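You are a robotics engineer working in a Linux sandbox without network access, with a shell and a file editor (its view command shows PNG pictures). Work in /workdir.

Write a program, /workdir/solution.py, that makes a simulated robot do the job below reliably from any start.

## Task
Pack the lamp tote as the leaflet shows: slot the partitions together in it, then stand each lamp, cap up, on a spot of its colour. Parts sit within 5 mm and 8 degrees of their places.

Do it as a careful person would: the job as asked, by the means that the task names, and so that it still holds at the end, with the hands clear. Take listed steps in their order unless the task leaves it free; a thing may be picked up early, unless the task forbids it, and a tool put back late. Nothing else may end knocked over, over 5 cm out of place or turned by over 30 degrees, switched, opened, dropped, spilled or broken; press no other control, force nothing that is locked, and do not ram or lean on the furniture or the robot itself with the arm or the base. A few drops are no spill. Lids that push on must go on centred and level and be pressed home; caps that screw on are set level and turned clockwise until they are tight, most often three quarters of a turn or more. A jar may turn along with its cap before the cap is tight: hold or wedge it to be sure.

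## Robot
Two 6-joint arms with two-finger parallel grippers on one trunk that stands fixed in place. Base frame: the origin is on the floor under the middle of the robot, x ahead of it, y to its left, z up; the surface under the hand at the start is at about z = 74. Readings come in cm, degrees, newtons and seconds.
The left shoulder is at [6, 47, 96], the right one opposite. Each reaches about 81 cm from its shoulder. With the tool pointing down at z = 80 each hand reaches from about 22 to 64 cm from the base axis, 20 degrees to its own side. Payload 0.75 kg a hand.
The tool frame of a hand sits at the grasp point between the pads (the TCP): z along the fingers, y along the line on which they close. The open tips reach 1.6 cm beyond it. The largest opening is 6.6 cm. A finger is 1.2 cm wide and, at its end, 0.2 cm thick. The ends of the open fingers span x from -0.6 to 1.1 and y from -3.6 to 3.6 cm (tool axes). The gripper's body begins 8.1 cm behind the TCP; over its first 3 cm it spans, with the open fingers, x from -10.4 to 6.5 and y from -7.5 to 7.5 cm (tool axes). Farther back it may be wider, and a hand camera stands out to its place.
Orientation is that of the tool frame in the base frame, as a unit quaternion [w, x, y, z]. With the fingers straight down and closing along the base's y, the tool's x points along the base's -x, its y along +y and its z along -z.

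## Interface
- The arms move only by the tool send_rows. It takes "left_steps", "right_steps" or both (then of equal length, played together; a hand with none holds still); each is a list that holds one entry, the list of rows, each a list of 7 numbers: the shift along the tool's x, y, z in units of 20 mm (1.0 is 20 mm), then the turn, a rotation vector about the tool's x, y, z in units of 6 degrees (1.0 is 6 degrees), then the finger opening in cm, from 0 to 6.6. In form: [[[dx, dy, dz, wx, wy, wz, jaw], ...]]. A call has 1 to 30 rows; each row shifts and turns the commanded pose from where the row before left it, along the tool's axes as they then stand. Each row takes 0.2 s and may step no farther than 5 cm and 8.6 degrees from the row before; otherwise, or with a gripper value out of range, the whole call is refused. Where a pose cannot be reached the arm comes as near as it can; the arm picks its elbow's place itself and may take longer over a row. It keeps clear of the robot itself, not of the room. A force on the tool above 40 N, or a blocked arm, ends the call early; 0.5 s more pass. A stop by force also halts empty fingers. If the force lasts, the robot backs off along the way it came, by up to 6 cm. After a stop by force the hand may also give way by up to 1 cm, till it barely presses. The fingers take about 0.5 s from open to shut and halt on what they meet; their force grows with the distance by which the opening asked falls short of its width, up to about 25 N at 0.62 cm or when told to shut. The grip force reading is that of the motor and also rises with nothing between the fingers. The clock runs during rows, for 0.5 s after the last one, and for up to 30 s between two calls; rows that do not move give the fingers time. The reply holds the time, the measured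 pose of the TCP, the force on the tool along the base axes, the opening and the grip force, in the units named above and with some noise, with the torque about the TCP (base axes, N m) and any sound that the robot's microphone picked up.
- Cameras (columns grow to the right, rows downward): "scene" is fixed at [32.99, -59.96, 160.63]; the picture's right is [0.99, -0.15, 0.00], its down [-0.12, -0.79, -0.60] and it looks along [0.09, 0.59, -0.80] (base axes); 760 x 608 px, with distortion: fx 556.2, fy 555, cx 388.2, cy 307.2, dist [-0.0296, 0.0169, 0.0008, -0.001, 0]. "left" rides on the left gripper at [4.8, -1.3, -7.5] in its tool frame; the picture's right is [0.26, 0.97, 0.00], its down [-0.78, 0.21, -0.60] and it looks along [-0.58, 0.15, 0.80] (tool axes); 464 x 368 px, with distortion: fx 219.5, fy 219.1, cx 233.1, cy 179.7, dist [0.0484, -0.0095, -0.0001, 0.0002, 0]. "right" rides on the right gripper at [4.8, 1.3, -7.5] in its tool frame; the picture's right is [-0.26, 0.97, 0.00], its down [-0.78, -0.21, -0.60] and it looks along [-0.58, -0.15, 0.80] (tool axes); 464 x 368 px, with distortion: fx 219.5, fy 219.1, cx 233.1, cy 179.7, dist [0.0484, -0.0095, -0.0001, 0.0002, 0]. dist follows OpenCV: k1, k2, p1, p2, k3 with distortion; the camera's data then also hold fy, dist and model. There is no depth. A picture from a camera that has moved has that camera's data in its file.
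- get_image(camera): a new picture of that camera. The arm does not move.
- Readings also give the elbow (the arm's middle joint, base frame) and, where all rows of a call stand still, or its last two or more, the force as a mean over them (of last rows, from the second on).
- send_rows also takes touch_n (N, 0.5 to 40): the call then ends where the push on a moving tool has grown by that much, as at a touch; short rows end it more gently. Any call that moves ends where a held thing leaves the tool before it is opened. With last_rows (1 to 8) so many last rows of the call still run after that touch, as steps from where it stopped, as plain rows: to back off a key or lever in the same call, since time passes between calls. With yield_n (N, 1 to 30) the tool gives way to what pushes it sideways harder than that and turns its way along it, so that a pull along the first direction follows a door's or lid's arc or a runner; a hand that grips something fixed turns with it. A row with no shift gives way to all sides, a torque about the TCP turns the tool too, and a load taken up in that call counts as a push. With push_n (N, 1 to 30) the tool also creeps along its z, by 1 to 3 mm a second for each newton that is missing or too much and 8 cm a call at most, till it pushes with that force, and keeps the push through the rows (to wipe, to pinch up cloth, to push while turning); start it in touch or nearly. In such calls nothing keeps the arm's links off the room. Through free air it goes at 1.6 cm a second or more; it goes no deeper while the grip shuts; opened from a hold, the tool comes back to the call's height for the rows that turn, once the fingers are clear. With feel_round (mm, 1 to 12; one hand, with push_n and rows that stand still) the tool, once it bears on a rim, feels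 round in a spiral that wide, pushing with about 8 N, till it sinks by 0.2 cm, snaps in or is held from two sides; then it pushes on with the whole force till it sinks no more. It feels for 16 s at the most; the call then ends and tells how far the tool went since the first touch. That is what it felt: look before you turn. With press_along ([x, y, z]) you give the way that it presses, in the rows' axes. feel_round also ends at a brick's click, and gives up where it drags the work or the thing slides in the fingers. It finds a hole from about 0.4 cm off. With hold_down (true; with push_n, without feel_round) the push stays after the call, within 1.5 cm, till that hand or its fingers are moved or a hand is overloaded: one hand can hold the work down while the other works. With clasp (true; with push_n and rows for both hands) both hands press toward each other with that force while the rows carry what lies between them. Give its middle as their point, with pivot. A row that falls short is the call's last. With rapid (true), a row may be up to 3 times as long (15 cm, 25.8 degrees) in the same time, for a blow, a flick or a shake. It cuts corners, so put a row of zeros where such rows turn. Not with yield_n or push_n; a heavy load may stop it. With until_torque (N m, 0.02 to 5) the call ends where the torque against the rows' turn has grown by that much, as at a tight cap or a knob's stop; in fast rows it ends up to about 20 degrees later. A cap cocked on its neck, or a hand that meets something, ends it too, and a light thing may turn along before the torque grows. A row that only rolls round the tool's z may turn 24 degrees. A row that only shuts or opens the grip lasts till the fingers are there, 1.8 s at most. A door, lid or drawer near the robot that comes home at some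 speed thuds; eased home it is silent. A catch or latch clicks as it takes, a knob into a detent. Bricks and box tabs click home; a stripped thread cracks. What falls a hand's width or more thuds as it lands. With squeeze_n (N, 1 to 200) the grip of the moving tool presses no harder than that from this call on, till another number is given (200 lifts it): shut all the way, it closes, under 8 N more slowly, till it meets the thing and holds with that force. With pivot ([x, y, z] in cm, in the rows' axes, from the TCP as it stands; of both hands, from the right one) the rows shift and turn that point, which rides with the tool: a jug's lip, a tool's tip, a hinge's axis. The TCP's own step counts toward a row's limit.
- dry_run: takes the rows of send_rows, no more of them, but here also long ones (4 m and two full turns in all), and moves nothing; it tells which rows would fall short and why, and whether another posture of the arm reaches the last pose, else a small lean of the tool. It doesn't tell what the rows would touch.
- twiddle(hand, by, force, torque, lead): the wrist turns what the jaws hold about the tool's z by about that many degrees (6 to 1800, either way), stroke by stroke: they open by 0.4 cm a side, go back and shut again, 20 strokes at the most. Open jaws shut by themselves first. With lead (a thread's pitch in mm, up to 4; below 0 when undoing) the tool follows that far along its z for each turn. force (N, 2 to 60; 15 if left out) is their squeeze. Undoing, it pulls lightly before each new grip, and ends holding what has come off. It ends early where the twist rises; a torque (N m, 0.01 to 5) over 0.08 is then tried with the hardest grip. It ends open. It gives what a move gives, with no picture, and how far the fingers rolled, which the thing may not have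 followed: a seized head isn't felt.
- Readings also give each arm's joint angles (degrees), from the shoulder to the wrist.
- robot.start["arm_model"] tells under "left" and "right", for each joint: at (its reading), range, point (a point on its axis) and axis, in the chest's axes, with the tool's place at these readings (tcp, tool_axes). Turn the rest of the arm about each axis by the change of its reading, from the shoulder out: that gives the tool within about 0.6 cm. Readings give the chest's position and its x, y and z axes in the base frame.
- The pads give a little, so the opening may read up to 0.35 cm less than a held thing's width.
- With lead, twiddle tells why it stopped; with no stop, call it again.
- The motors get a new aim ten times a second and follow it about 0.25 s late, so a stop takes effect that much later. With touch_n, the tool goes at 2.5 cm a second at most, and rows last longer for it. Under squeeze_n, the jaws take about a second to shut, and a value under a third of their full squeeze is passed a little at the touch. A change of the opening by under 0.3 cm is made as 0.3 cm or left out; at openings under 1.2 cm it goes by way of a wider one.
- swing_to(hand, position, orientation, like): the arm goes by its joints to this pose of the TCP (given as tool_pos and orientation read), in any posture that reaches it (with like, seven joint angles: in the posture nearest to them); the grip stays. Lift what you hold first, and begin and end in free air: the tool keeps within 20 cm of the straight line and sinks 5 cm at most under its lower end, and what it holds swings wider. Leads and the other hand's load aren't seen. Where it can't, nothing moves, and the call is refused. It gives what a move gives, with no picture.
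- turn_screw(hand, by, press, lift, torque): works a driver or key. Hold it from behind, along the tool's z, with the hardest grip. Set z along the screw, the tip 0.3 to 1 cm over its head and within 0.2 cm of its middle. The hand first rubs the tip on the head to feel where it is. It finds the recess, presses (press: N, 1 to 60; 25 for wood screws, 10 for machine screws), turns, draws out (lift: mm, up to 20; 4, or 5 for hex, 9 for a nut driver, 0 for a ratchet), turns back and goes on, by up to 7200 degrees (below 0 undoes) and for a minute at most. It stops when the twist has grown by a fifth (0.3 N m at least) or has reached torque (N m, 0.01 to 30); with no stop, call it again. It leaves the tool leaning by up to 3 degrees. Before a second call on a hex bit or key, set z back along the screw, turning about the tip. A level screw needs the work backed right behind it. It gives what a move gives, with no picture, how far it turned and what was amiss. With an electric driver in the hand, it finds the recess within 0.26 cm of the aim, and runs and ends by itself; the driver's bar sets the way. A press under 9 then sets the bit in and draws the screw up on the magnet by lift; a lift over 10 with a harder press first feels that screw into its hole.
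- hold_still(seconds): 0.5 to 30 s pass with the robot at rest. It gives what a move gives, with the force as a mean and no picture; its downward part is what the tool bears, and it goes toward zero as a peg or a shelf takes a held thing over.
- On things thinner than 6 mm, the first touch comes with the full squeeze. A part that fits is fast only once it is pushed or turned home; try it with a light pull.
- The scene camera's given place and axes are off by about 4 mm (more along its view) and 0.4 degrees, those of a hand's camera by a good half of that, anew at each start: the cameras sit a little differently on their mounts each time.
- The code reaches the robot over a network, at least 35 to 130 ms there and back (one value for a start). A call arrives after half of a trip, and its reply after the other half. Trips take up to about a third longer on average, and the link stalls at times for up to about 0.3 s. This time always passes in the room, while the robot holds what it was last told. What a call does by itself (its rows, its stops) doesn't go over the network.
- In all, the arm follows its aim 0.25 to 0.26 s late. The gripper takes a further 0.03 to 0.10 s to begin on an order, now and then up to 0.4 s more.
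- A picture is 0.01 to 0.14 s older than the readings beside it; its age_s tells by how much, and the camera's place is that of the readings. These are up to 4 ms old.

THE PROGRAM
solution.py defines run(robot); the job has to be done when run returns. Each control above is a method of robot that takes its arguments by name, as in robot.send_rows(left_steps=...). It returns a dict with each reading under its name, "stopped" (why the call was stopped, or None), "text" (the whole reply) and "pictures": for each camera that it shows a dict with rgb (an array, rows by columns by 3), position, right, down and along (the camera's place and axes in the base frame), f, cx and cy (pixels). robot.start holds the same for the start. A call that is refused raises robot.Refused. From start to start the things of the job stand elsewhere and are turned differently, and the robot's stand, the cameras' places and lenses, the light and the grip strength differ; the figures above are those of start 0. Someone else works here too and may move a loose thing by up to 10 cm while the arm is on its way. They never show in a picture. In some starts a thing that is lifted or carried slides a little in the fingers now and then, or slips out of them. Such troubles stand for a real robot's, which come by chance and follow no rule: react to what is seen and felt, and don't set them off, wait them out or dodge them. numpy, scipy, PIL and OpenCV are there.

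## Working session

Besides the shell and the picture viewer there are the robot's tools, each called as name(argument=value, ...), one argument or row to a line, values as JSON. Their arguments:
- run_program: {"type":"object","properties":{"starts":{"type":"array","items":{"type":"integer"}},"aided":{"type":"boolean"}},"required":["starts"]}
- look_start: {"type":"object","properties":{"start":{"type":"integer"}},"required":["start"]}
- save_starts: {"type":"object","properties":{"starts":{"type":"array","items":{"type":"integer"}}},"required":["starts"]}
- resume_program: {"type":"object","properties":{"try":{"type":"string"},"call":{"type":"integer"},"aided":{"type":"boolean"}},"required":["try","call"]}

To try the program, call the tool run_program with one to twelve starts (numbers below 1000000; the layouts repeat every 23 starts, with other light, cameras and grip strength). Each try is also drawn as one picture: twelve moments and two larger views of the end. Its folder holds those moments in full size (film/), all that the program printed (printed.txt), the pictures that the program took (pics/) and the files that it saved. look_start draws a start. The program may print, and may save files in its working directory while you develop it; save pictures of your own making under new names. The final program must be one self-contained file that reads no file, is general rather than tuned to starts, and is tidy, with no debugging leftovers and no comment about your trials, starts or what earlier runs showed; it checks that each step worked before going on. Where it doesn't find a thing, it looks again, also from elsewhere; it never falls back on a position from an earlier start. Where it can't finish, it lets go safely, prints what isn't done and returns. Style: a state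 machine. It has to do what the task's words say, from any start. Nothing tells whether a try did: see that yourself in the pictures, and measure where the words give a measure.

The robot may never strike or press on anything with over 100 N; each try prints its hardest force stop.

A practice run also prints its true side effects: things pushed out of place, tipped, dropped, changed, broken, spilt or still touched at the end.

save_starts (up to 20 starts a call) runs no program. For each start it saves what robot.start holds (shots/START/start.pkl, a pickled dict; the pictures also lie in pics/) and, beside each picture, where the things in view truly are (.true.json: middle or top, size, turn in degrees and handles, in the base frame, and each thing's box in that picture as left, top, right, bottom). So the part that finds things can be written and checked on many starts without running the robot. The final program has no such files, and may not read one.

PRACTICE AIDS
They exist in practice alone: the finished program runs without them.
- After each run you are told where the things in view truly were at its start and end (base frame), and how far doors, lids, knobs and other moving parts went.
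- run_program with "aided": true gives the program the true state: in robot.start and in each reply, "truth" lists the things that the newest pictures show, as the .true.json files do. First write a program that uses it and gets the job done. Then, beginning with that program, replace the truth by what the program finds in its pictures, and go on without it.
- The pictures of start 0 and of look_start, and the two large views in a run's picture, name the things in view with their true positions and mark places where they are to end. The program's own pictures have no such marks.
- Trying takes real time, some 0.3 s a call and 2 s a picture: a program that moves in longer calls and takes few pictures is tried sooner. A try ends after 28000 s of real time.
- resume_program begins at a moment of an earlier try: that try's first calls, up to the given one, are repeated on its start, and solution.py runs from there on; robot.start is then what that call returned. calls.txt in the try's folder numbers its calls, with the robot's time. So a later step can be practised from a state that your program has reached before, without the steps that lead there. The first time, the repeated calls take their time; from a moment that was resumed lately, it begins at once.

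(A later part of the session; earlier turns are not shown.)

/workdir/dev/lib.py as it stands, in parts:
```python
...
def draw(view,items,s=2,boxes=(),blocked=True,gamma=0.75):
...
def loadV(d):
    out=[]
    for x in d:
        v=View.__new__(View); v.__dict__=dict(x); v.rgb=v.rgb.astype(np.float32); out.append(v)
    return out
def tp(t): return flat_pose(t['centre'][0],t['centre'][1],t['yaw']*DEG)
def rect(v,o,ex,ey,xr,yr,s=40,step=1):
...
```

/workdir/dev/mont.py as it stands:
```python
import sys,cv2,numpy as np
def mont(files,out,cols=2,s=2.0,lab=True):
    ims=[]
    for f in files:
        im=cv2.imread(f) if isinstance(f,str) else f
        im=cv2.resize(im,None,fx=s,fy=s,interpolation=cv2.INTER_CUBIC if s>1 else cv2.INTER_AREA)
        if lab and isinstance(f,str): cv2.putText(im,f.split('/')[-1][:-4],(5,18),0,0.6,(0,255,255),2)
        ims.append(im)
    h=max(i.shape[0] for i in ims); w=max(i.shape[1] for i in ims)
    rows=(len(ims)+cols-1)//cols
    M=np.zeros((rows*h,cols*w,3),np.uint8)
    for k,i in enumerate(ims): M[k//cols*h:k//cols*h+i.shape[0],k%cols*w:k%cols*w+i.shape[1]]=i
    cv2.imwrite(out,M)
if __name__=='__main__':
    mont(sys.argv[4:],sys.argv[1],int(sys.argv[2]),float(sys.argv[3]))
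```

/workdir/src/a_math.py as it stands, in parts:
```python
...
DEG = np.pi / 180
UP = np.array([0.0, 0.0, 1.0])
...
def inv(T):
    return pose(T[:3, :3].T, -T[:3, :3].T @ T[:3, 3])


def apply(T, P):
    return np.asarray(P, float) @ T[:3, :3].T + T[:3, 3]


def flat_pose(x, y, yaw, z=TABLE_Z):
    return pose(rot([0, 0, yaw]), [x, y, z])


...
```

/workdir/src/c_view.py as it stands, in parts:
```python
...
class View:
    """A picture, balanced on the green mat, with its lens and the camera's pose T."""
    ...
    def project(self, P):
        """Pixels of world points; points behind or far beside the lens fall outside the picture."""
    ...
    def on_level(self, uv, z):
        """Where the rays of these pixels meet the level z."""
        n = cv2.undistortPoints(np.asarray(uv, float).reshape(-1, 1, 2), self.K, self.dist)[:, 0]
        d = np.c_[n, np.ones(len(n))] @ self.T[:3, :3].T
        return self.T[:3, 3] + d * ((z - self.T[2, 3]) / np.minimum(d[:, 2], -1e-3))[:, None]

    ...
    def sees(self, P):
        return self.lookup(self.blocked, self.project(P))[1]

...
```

View /workdir/tmp/a.png

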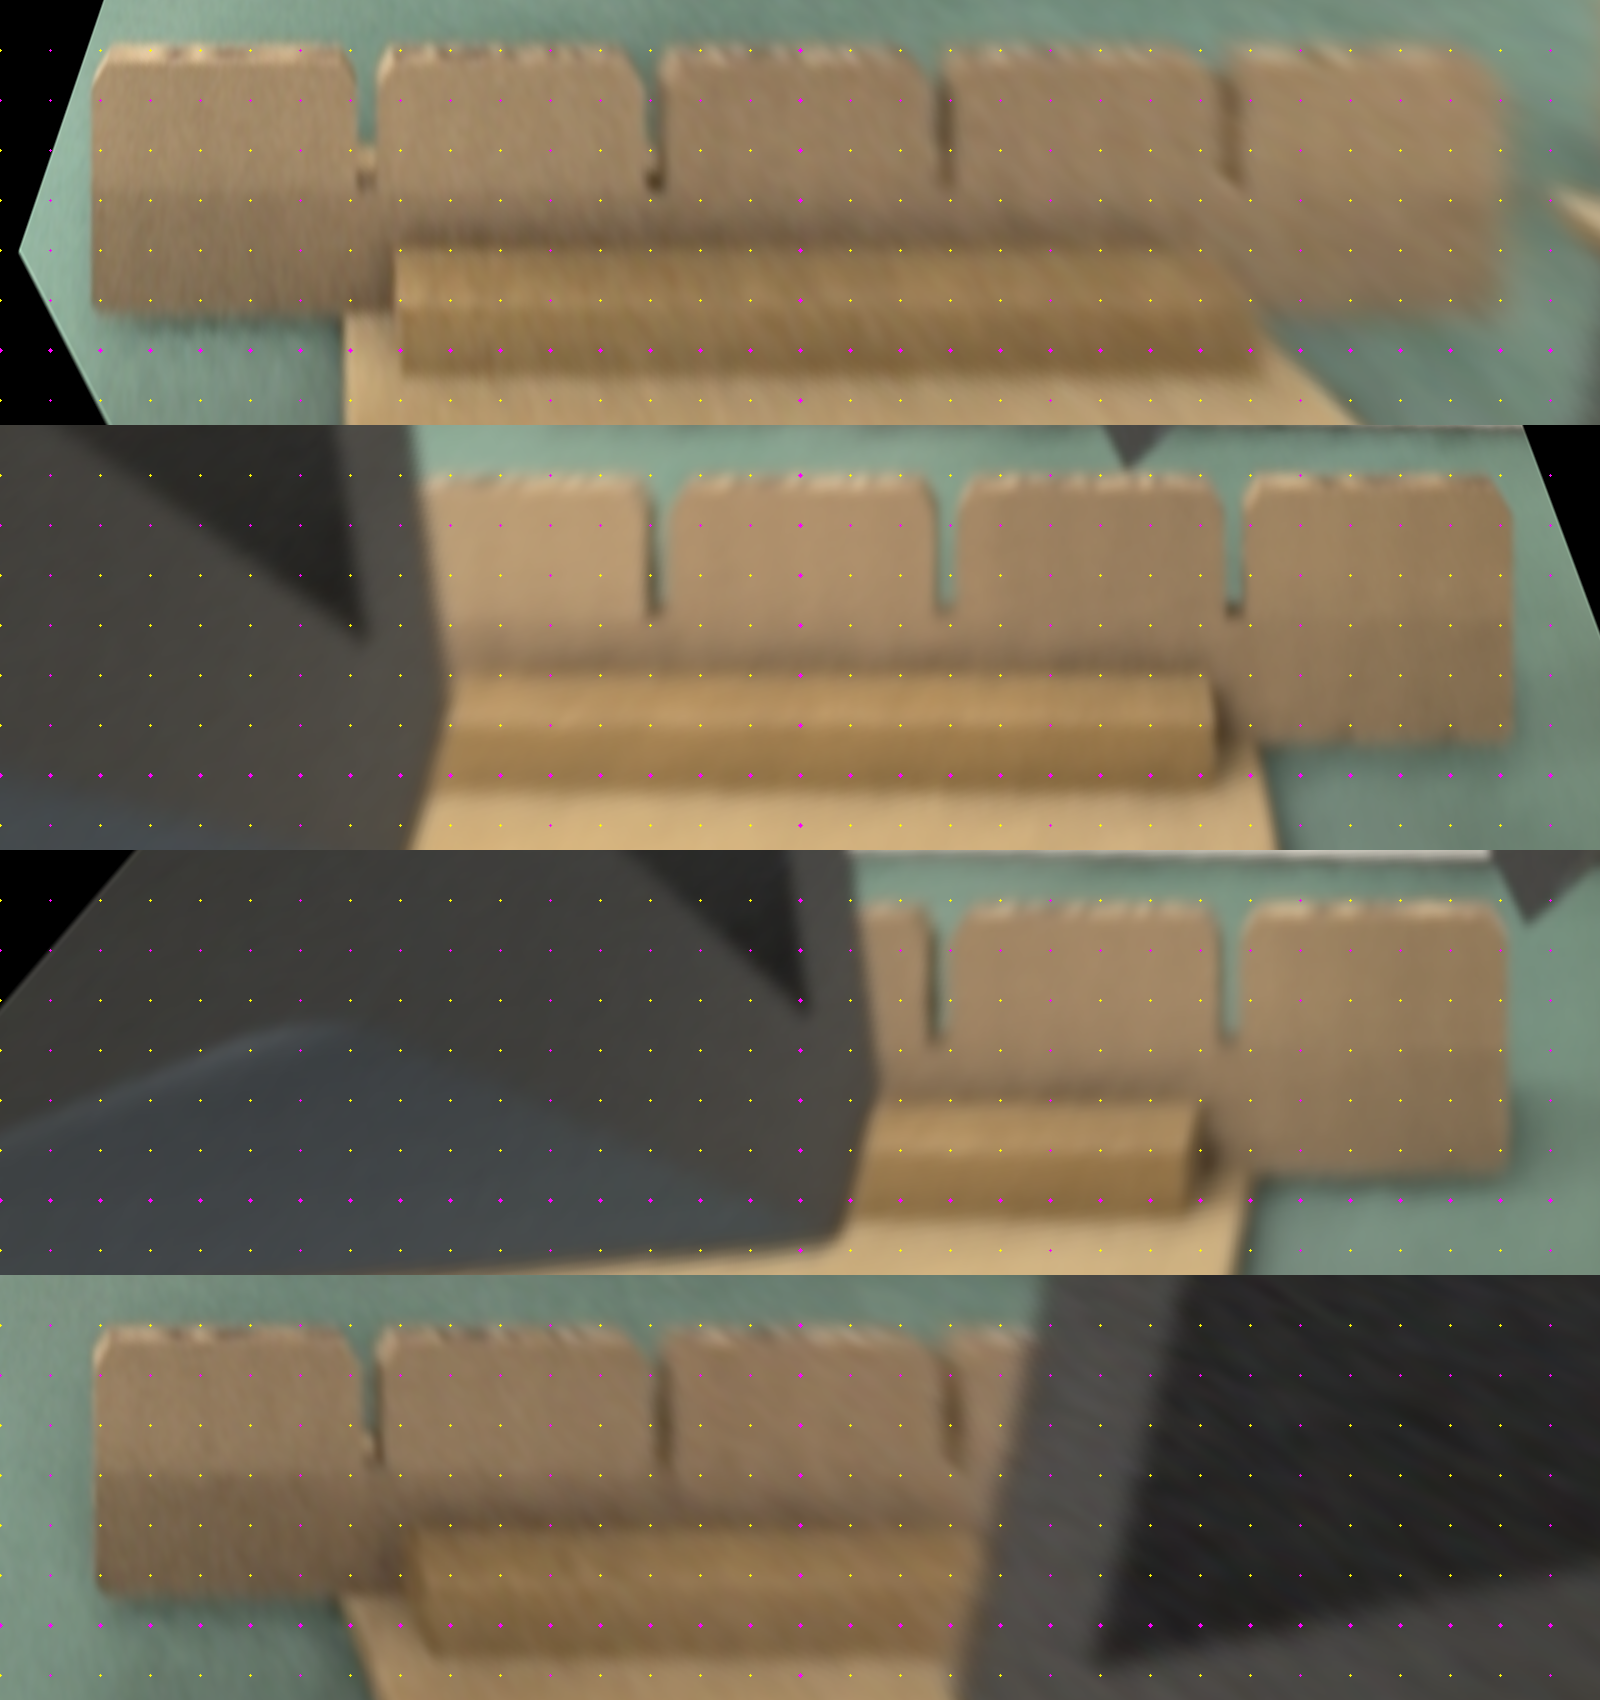

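View /workdir/tmp/b.png

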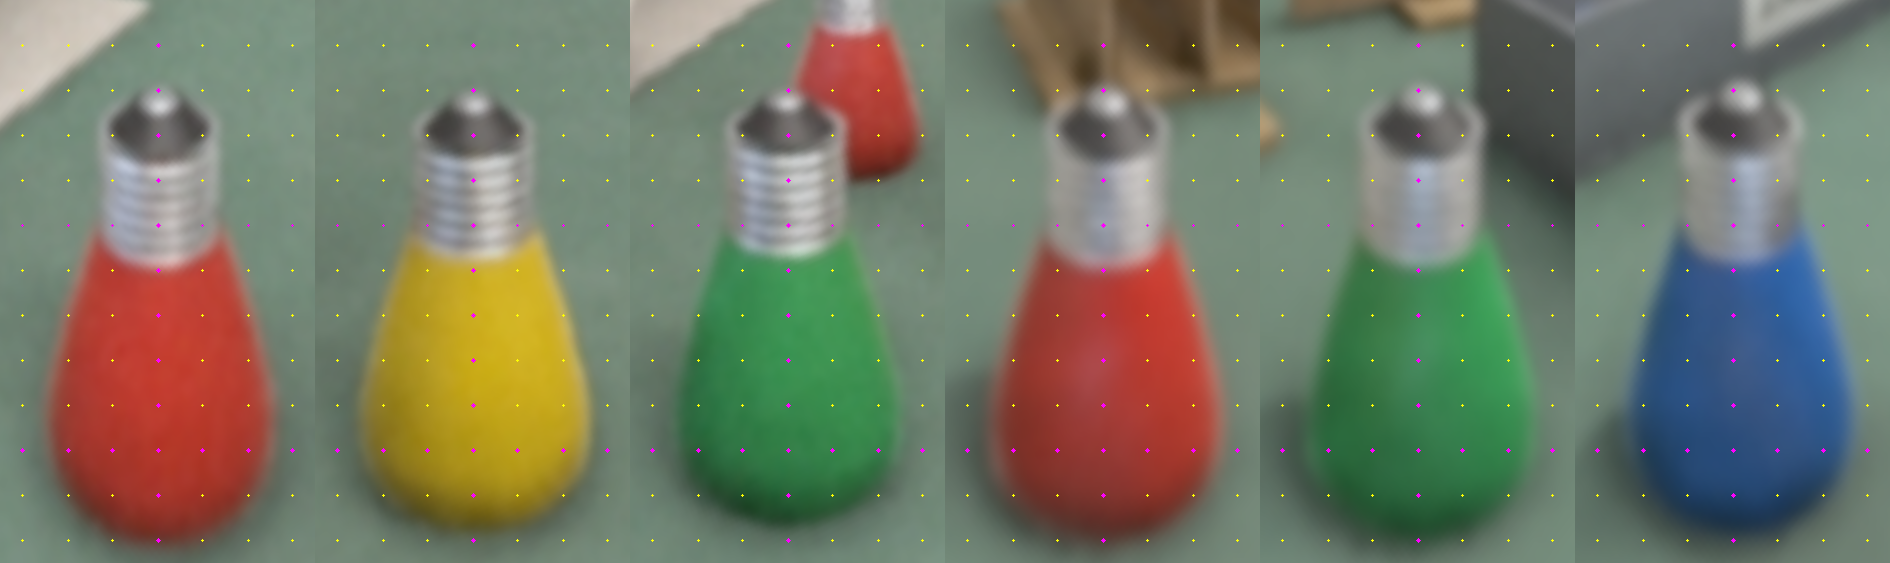

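```bash
cd /workdir; cat > tmp/t.py <<'EOF'
import sys; sys.path.insert(0,'/workdir/dev')
from lib import *
D=pickle.load(open('runs/006_start0/log.pkl','rb')); V=loadV(D['V'])
tr=D['start']['truth']; g=lambda n:[t for t in tr if n in t['name']]
A=flat_pose(*D['x'][24:])@inv(tp(g('tote')[0]))
Lg=A@tp(g('long')[0]); Rk=A@flat_pose(58.18,-27.7,-1.5*DEG)
ims=[rect(V[k],Lg[:3,3]+z*UP,Lg[:3,0],Lg[:3,1],(-11,11),(-4,4),40) for k in (33,21) for z in (0.8,2.2)]
mont(ims,'tmp/a.png',2,1)
ims=[rect(V[k],Rk[:3,3]+z*UP,Rk[:3,0],Rk[:3,1],(-7,7),(-10,10),34) for k in (38,36) for z in (0.8,2.2)]
mont(ims,'tmp/b.png',4,1)
ims=[]
for k in range(len(V)):
    if V[k].sees(np.array([[70,0,80.]]))[0]: ims.append(k)
print(ims)
mont([draw(V[k],[],2,blocked=False) for k in (15,20,25,31)],'tmp/c.png',2,1)
EOF
python tmp/t.py; python - <<'EOF'
import cv2,numpy as np
a=cv2.imread('/workdir/tmp/a.png');b=cv2.imread('/workdir/tmp/b.png')
w=max(a.shape[1],b.shape[1]); M=np.zeros((a.shape[0]+b.shape[0],w,3),np.uint8); M[:a.shape[0],:a.shape[1]]=a; M[a.shape[0]:,:b.shape[1]]=b; cv2.imwrite('/workdir/tmp/a.png',M)
EOF
```

```text
[0, 3, 4, 7, 9, 10, 11, 12, 14, 15, 18, 19, 20, 21, 22, 23, 24, 25, 27, 28, 30, 31, 32, 33, 35]
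```

View /workdir/tmp/a.png

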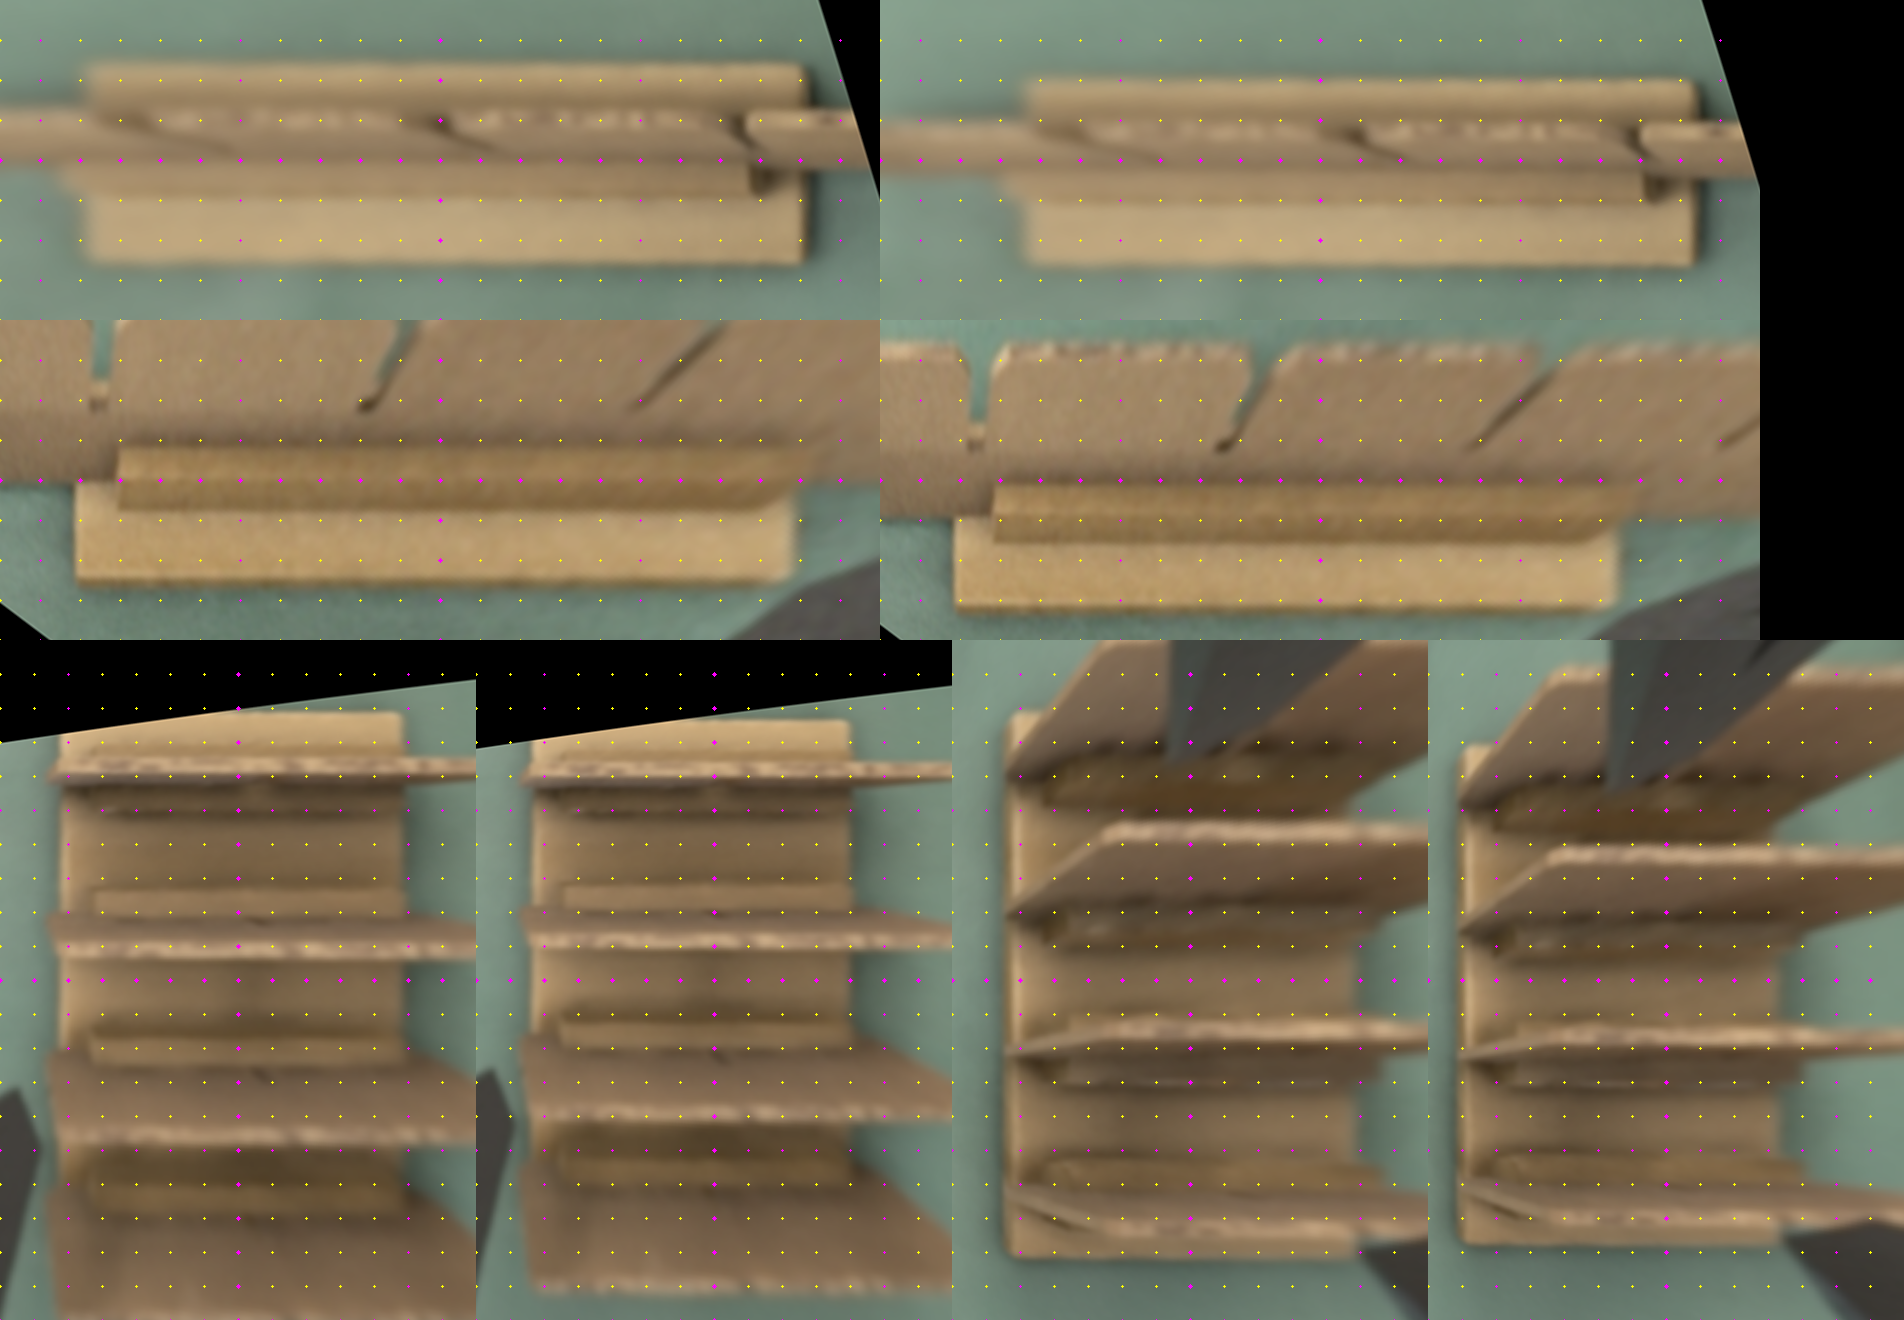

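```bash
cd /workdir; cat > tmp/t.py <<'EOF'
import sys; sys.path.insert(0,'/workdir/dev')
from lib import *
D=pickle.load(open('runs/006_start0/log.pkl','rb')); V=loadV(D['V'])
sc=View(D['scene']['pictures']['scene'])
mont([draw(V[k],[],1.5,blocked=False) for k in (15,18,24,27)]+[draw(sc,[],1,blocked=False)[:552,60:756],draw(V[21],[],1.5,blocked=False)],'tmp/c.png',2,1)
EOF
python tmp/t.py
```

```text
(no output)
```

View /workdir/tmp/c.png

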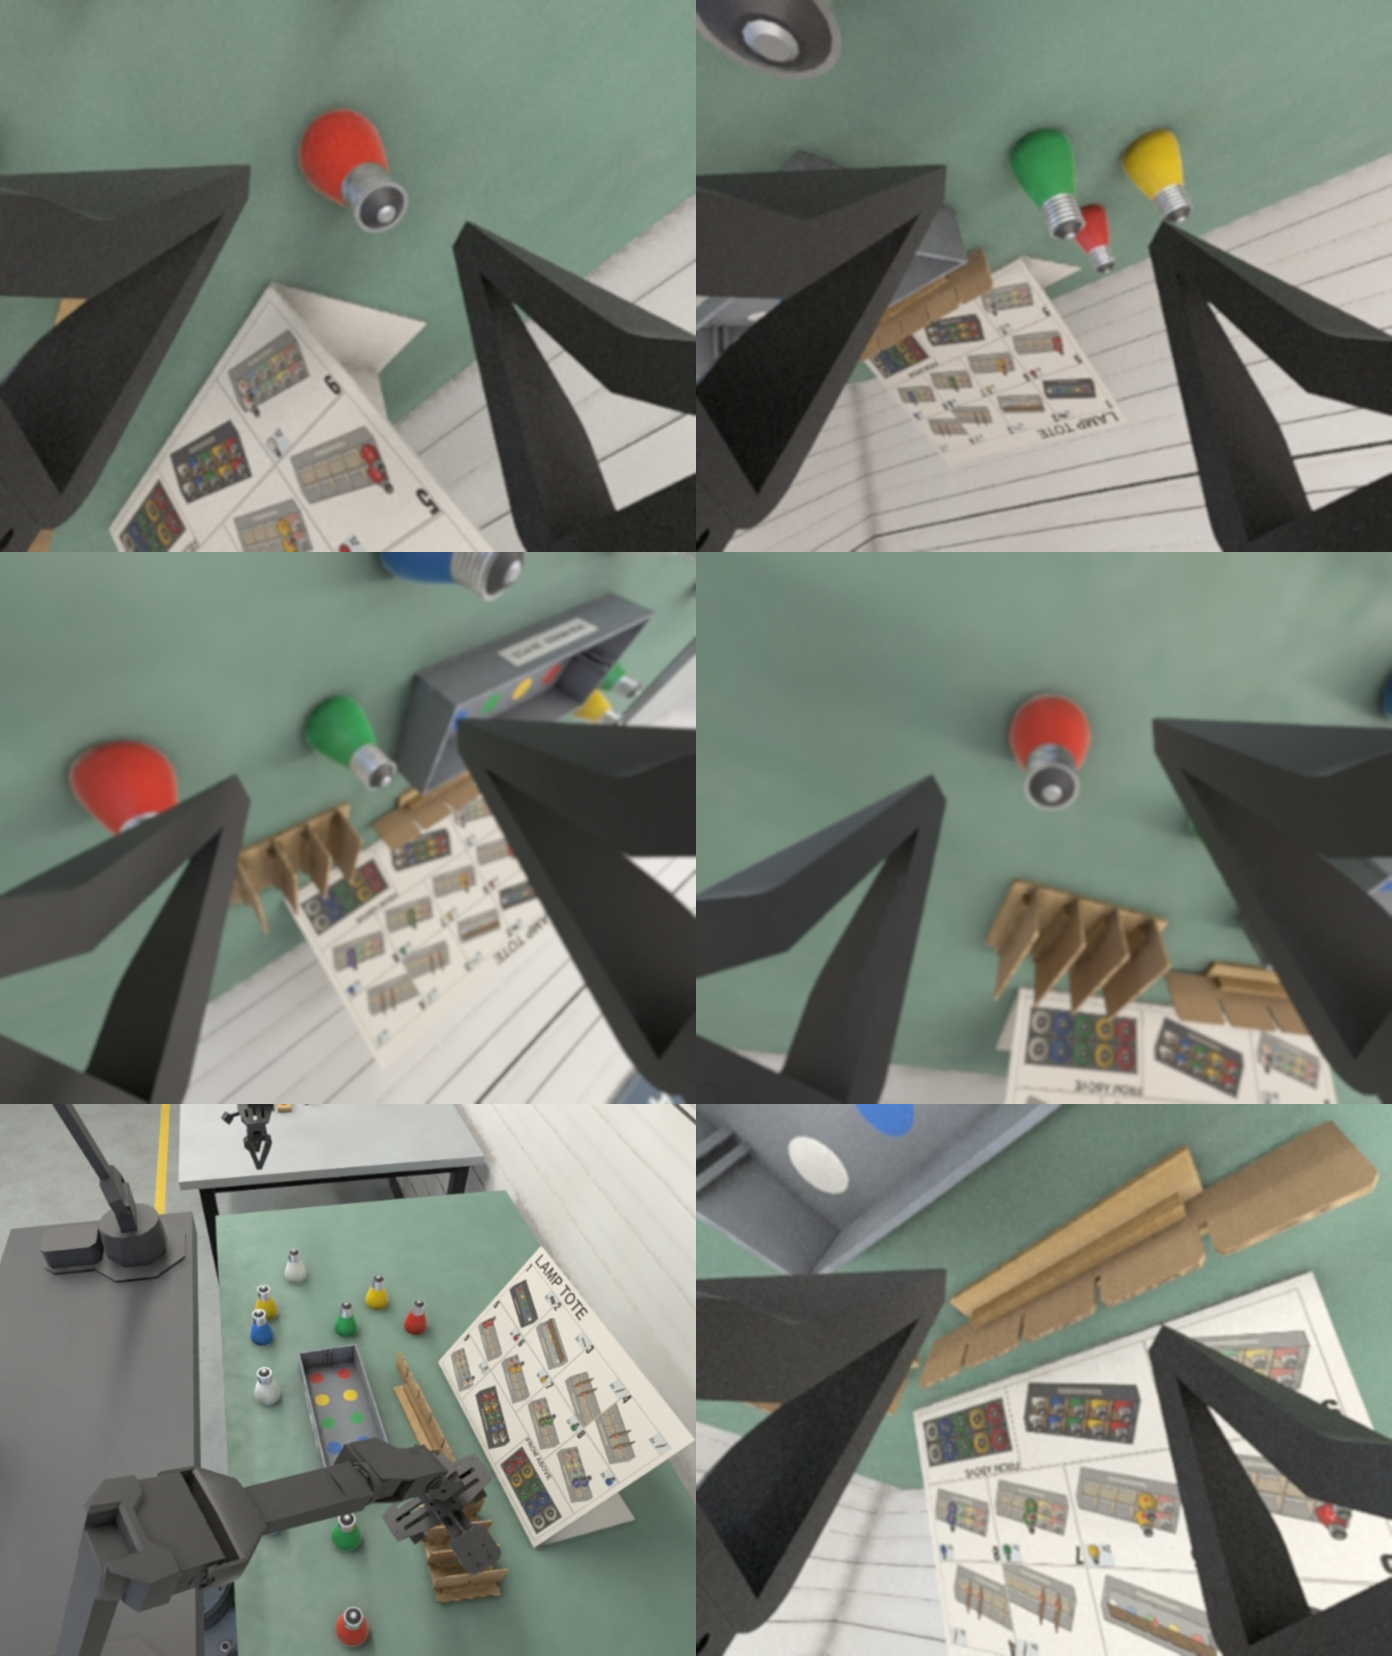

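```bash
cd /workdir; cat > tmp/t.py <<'EOF'
import sys; sys.path.insert(0,'/workdir/dev')
from lib import *
from scipy.optimize import least_squares
D=pickle.load(open('runs/006_start0/log.pkl','rb')); V=loadV(D['V'])
sc=View(D['scene']['pictures']['scene'])
tr=D['start']['truth']; g=lambda n:[t for t in tr if n in t['name']]
A=flat_pose(*D['x'][24:])@inv(tp(g('tote')[0])); sc.T=A@sc.T
def tri(obs):
    r=least_squares(lambda P:np.concatenate([v.project(P)-((np.array(uv)+.5)/s-.5) for v,uv,s in obs]),[65,0,80.]); return apply(inv(A),r.x),np.round(r.fun,1)
BL=tri([(V[15],(273,283),1.5),(V[18],(327,257),1.5),(sc,(499,259),1),(V[21],(617,168),1.5)])
BR=tri([(V[15],(108,530),1.5),(sc,(594,443),1),(V[21],(217,307),1.5),(V[27],(324,437),1.5)])
TL=tri([(V[18],(436,420),1.5),(sc,(601,142),1)])
TR=tri([(V[18],(252,465),1.5),(V[24],(383,514),1.5),(sc,(753,336),1)])
for x in (BL,BR,TL,TR): print(x)
print(np.linalg.norm(BL[0]-BR[0]),np.linalg.norm(TL[0]-BL[0]),np.linalg.norm(TR[0]-BR[0]))
print(V[15].on_level([(426/1.5,323/1.5)],74.1),sc.on_level([(694,414)],74.1))
sc=View(D['scene']['pictures']['scene'])
print('table',sc.on_level([(276,112),(566,87),(297,550)],74))
for z in (74,78,80,83): print('stand',z,sc.on_level([(253,110),(262,560)],z))
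print('base',sc.project(np.array([[6,47,z] for z in (76,80,83.3,86)])))
EOF
python tmp/t.py; python dev/mont.py tmp/a.png 6 0.42 $(for i in $(seq 0 22); do echo shots/$i/pics/000_scene.png; done)
```

```text
(array([66.462, 12.652, 74.4  ]), array([ 1.7,  0.7, -0.1, -0.4, -3.4,  1.1, -0.3,  0.3]))
(array([ 71.142, -29.211,  74.678]), array([ 2.1,  0.6, -3.2,  2.4,  0.7,  1.3,  0.1,  0.9]))
(array([ 81.776,  14.4  , 100.824]), array([0.4, 0.2, 0. , 0.3]))
(array([ 86.181, -27.379, 100.688]), array([ 1.6, -0.4, -0.5,  1.1, -0.6,  0.2]))
42.12463794098056 30.59068070085546 30.1005317131138
[[85.278 15.824 74.1  ]] [[ 91.563 -25.015  74.1  ]]
table [[ 22.895  72.897  74.   ]
 [103.466  73.124  74.   ]
 [ 22.75  -38.015  74.   ]]
stand 74 [[ 16.842  74.773  74.   ]
 [ 17.629 -38.652  74.   ]]
stand 78 [[ 17.587  68.552  78.   ]
 [ 18.338 -39.636  78.   ]]
stand 80 [[ 17.96   65.441  80.   ]
 [ 18.693 -40.128  80.   ]]
stand 83 [[ 18.519  60.776  83.   ]
 [ 19.225 -40.866  83.   ]]
base [[204.611 175.426]
 [200.005 161.582]
 [196.032 149.63 ]
 [192.655 139.472]]
```

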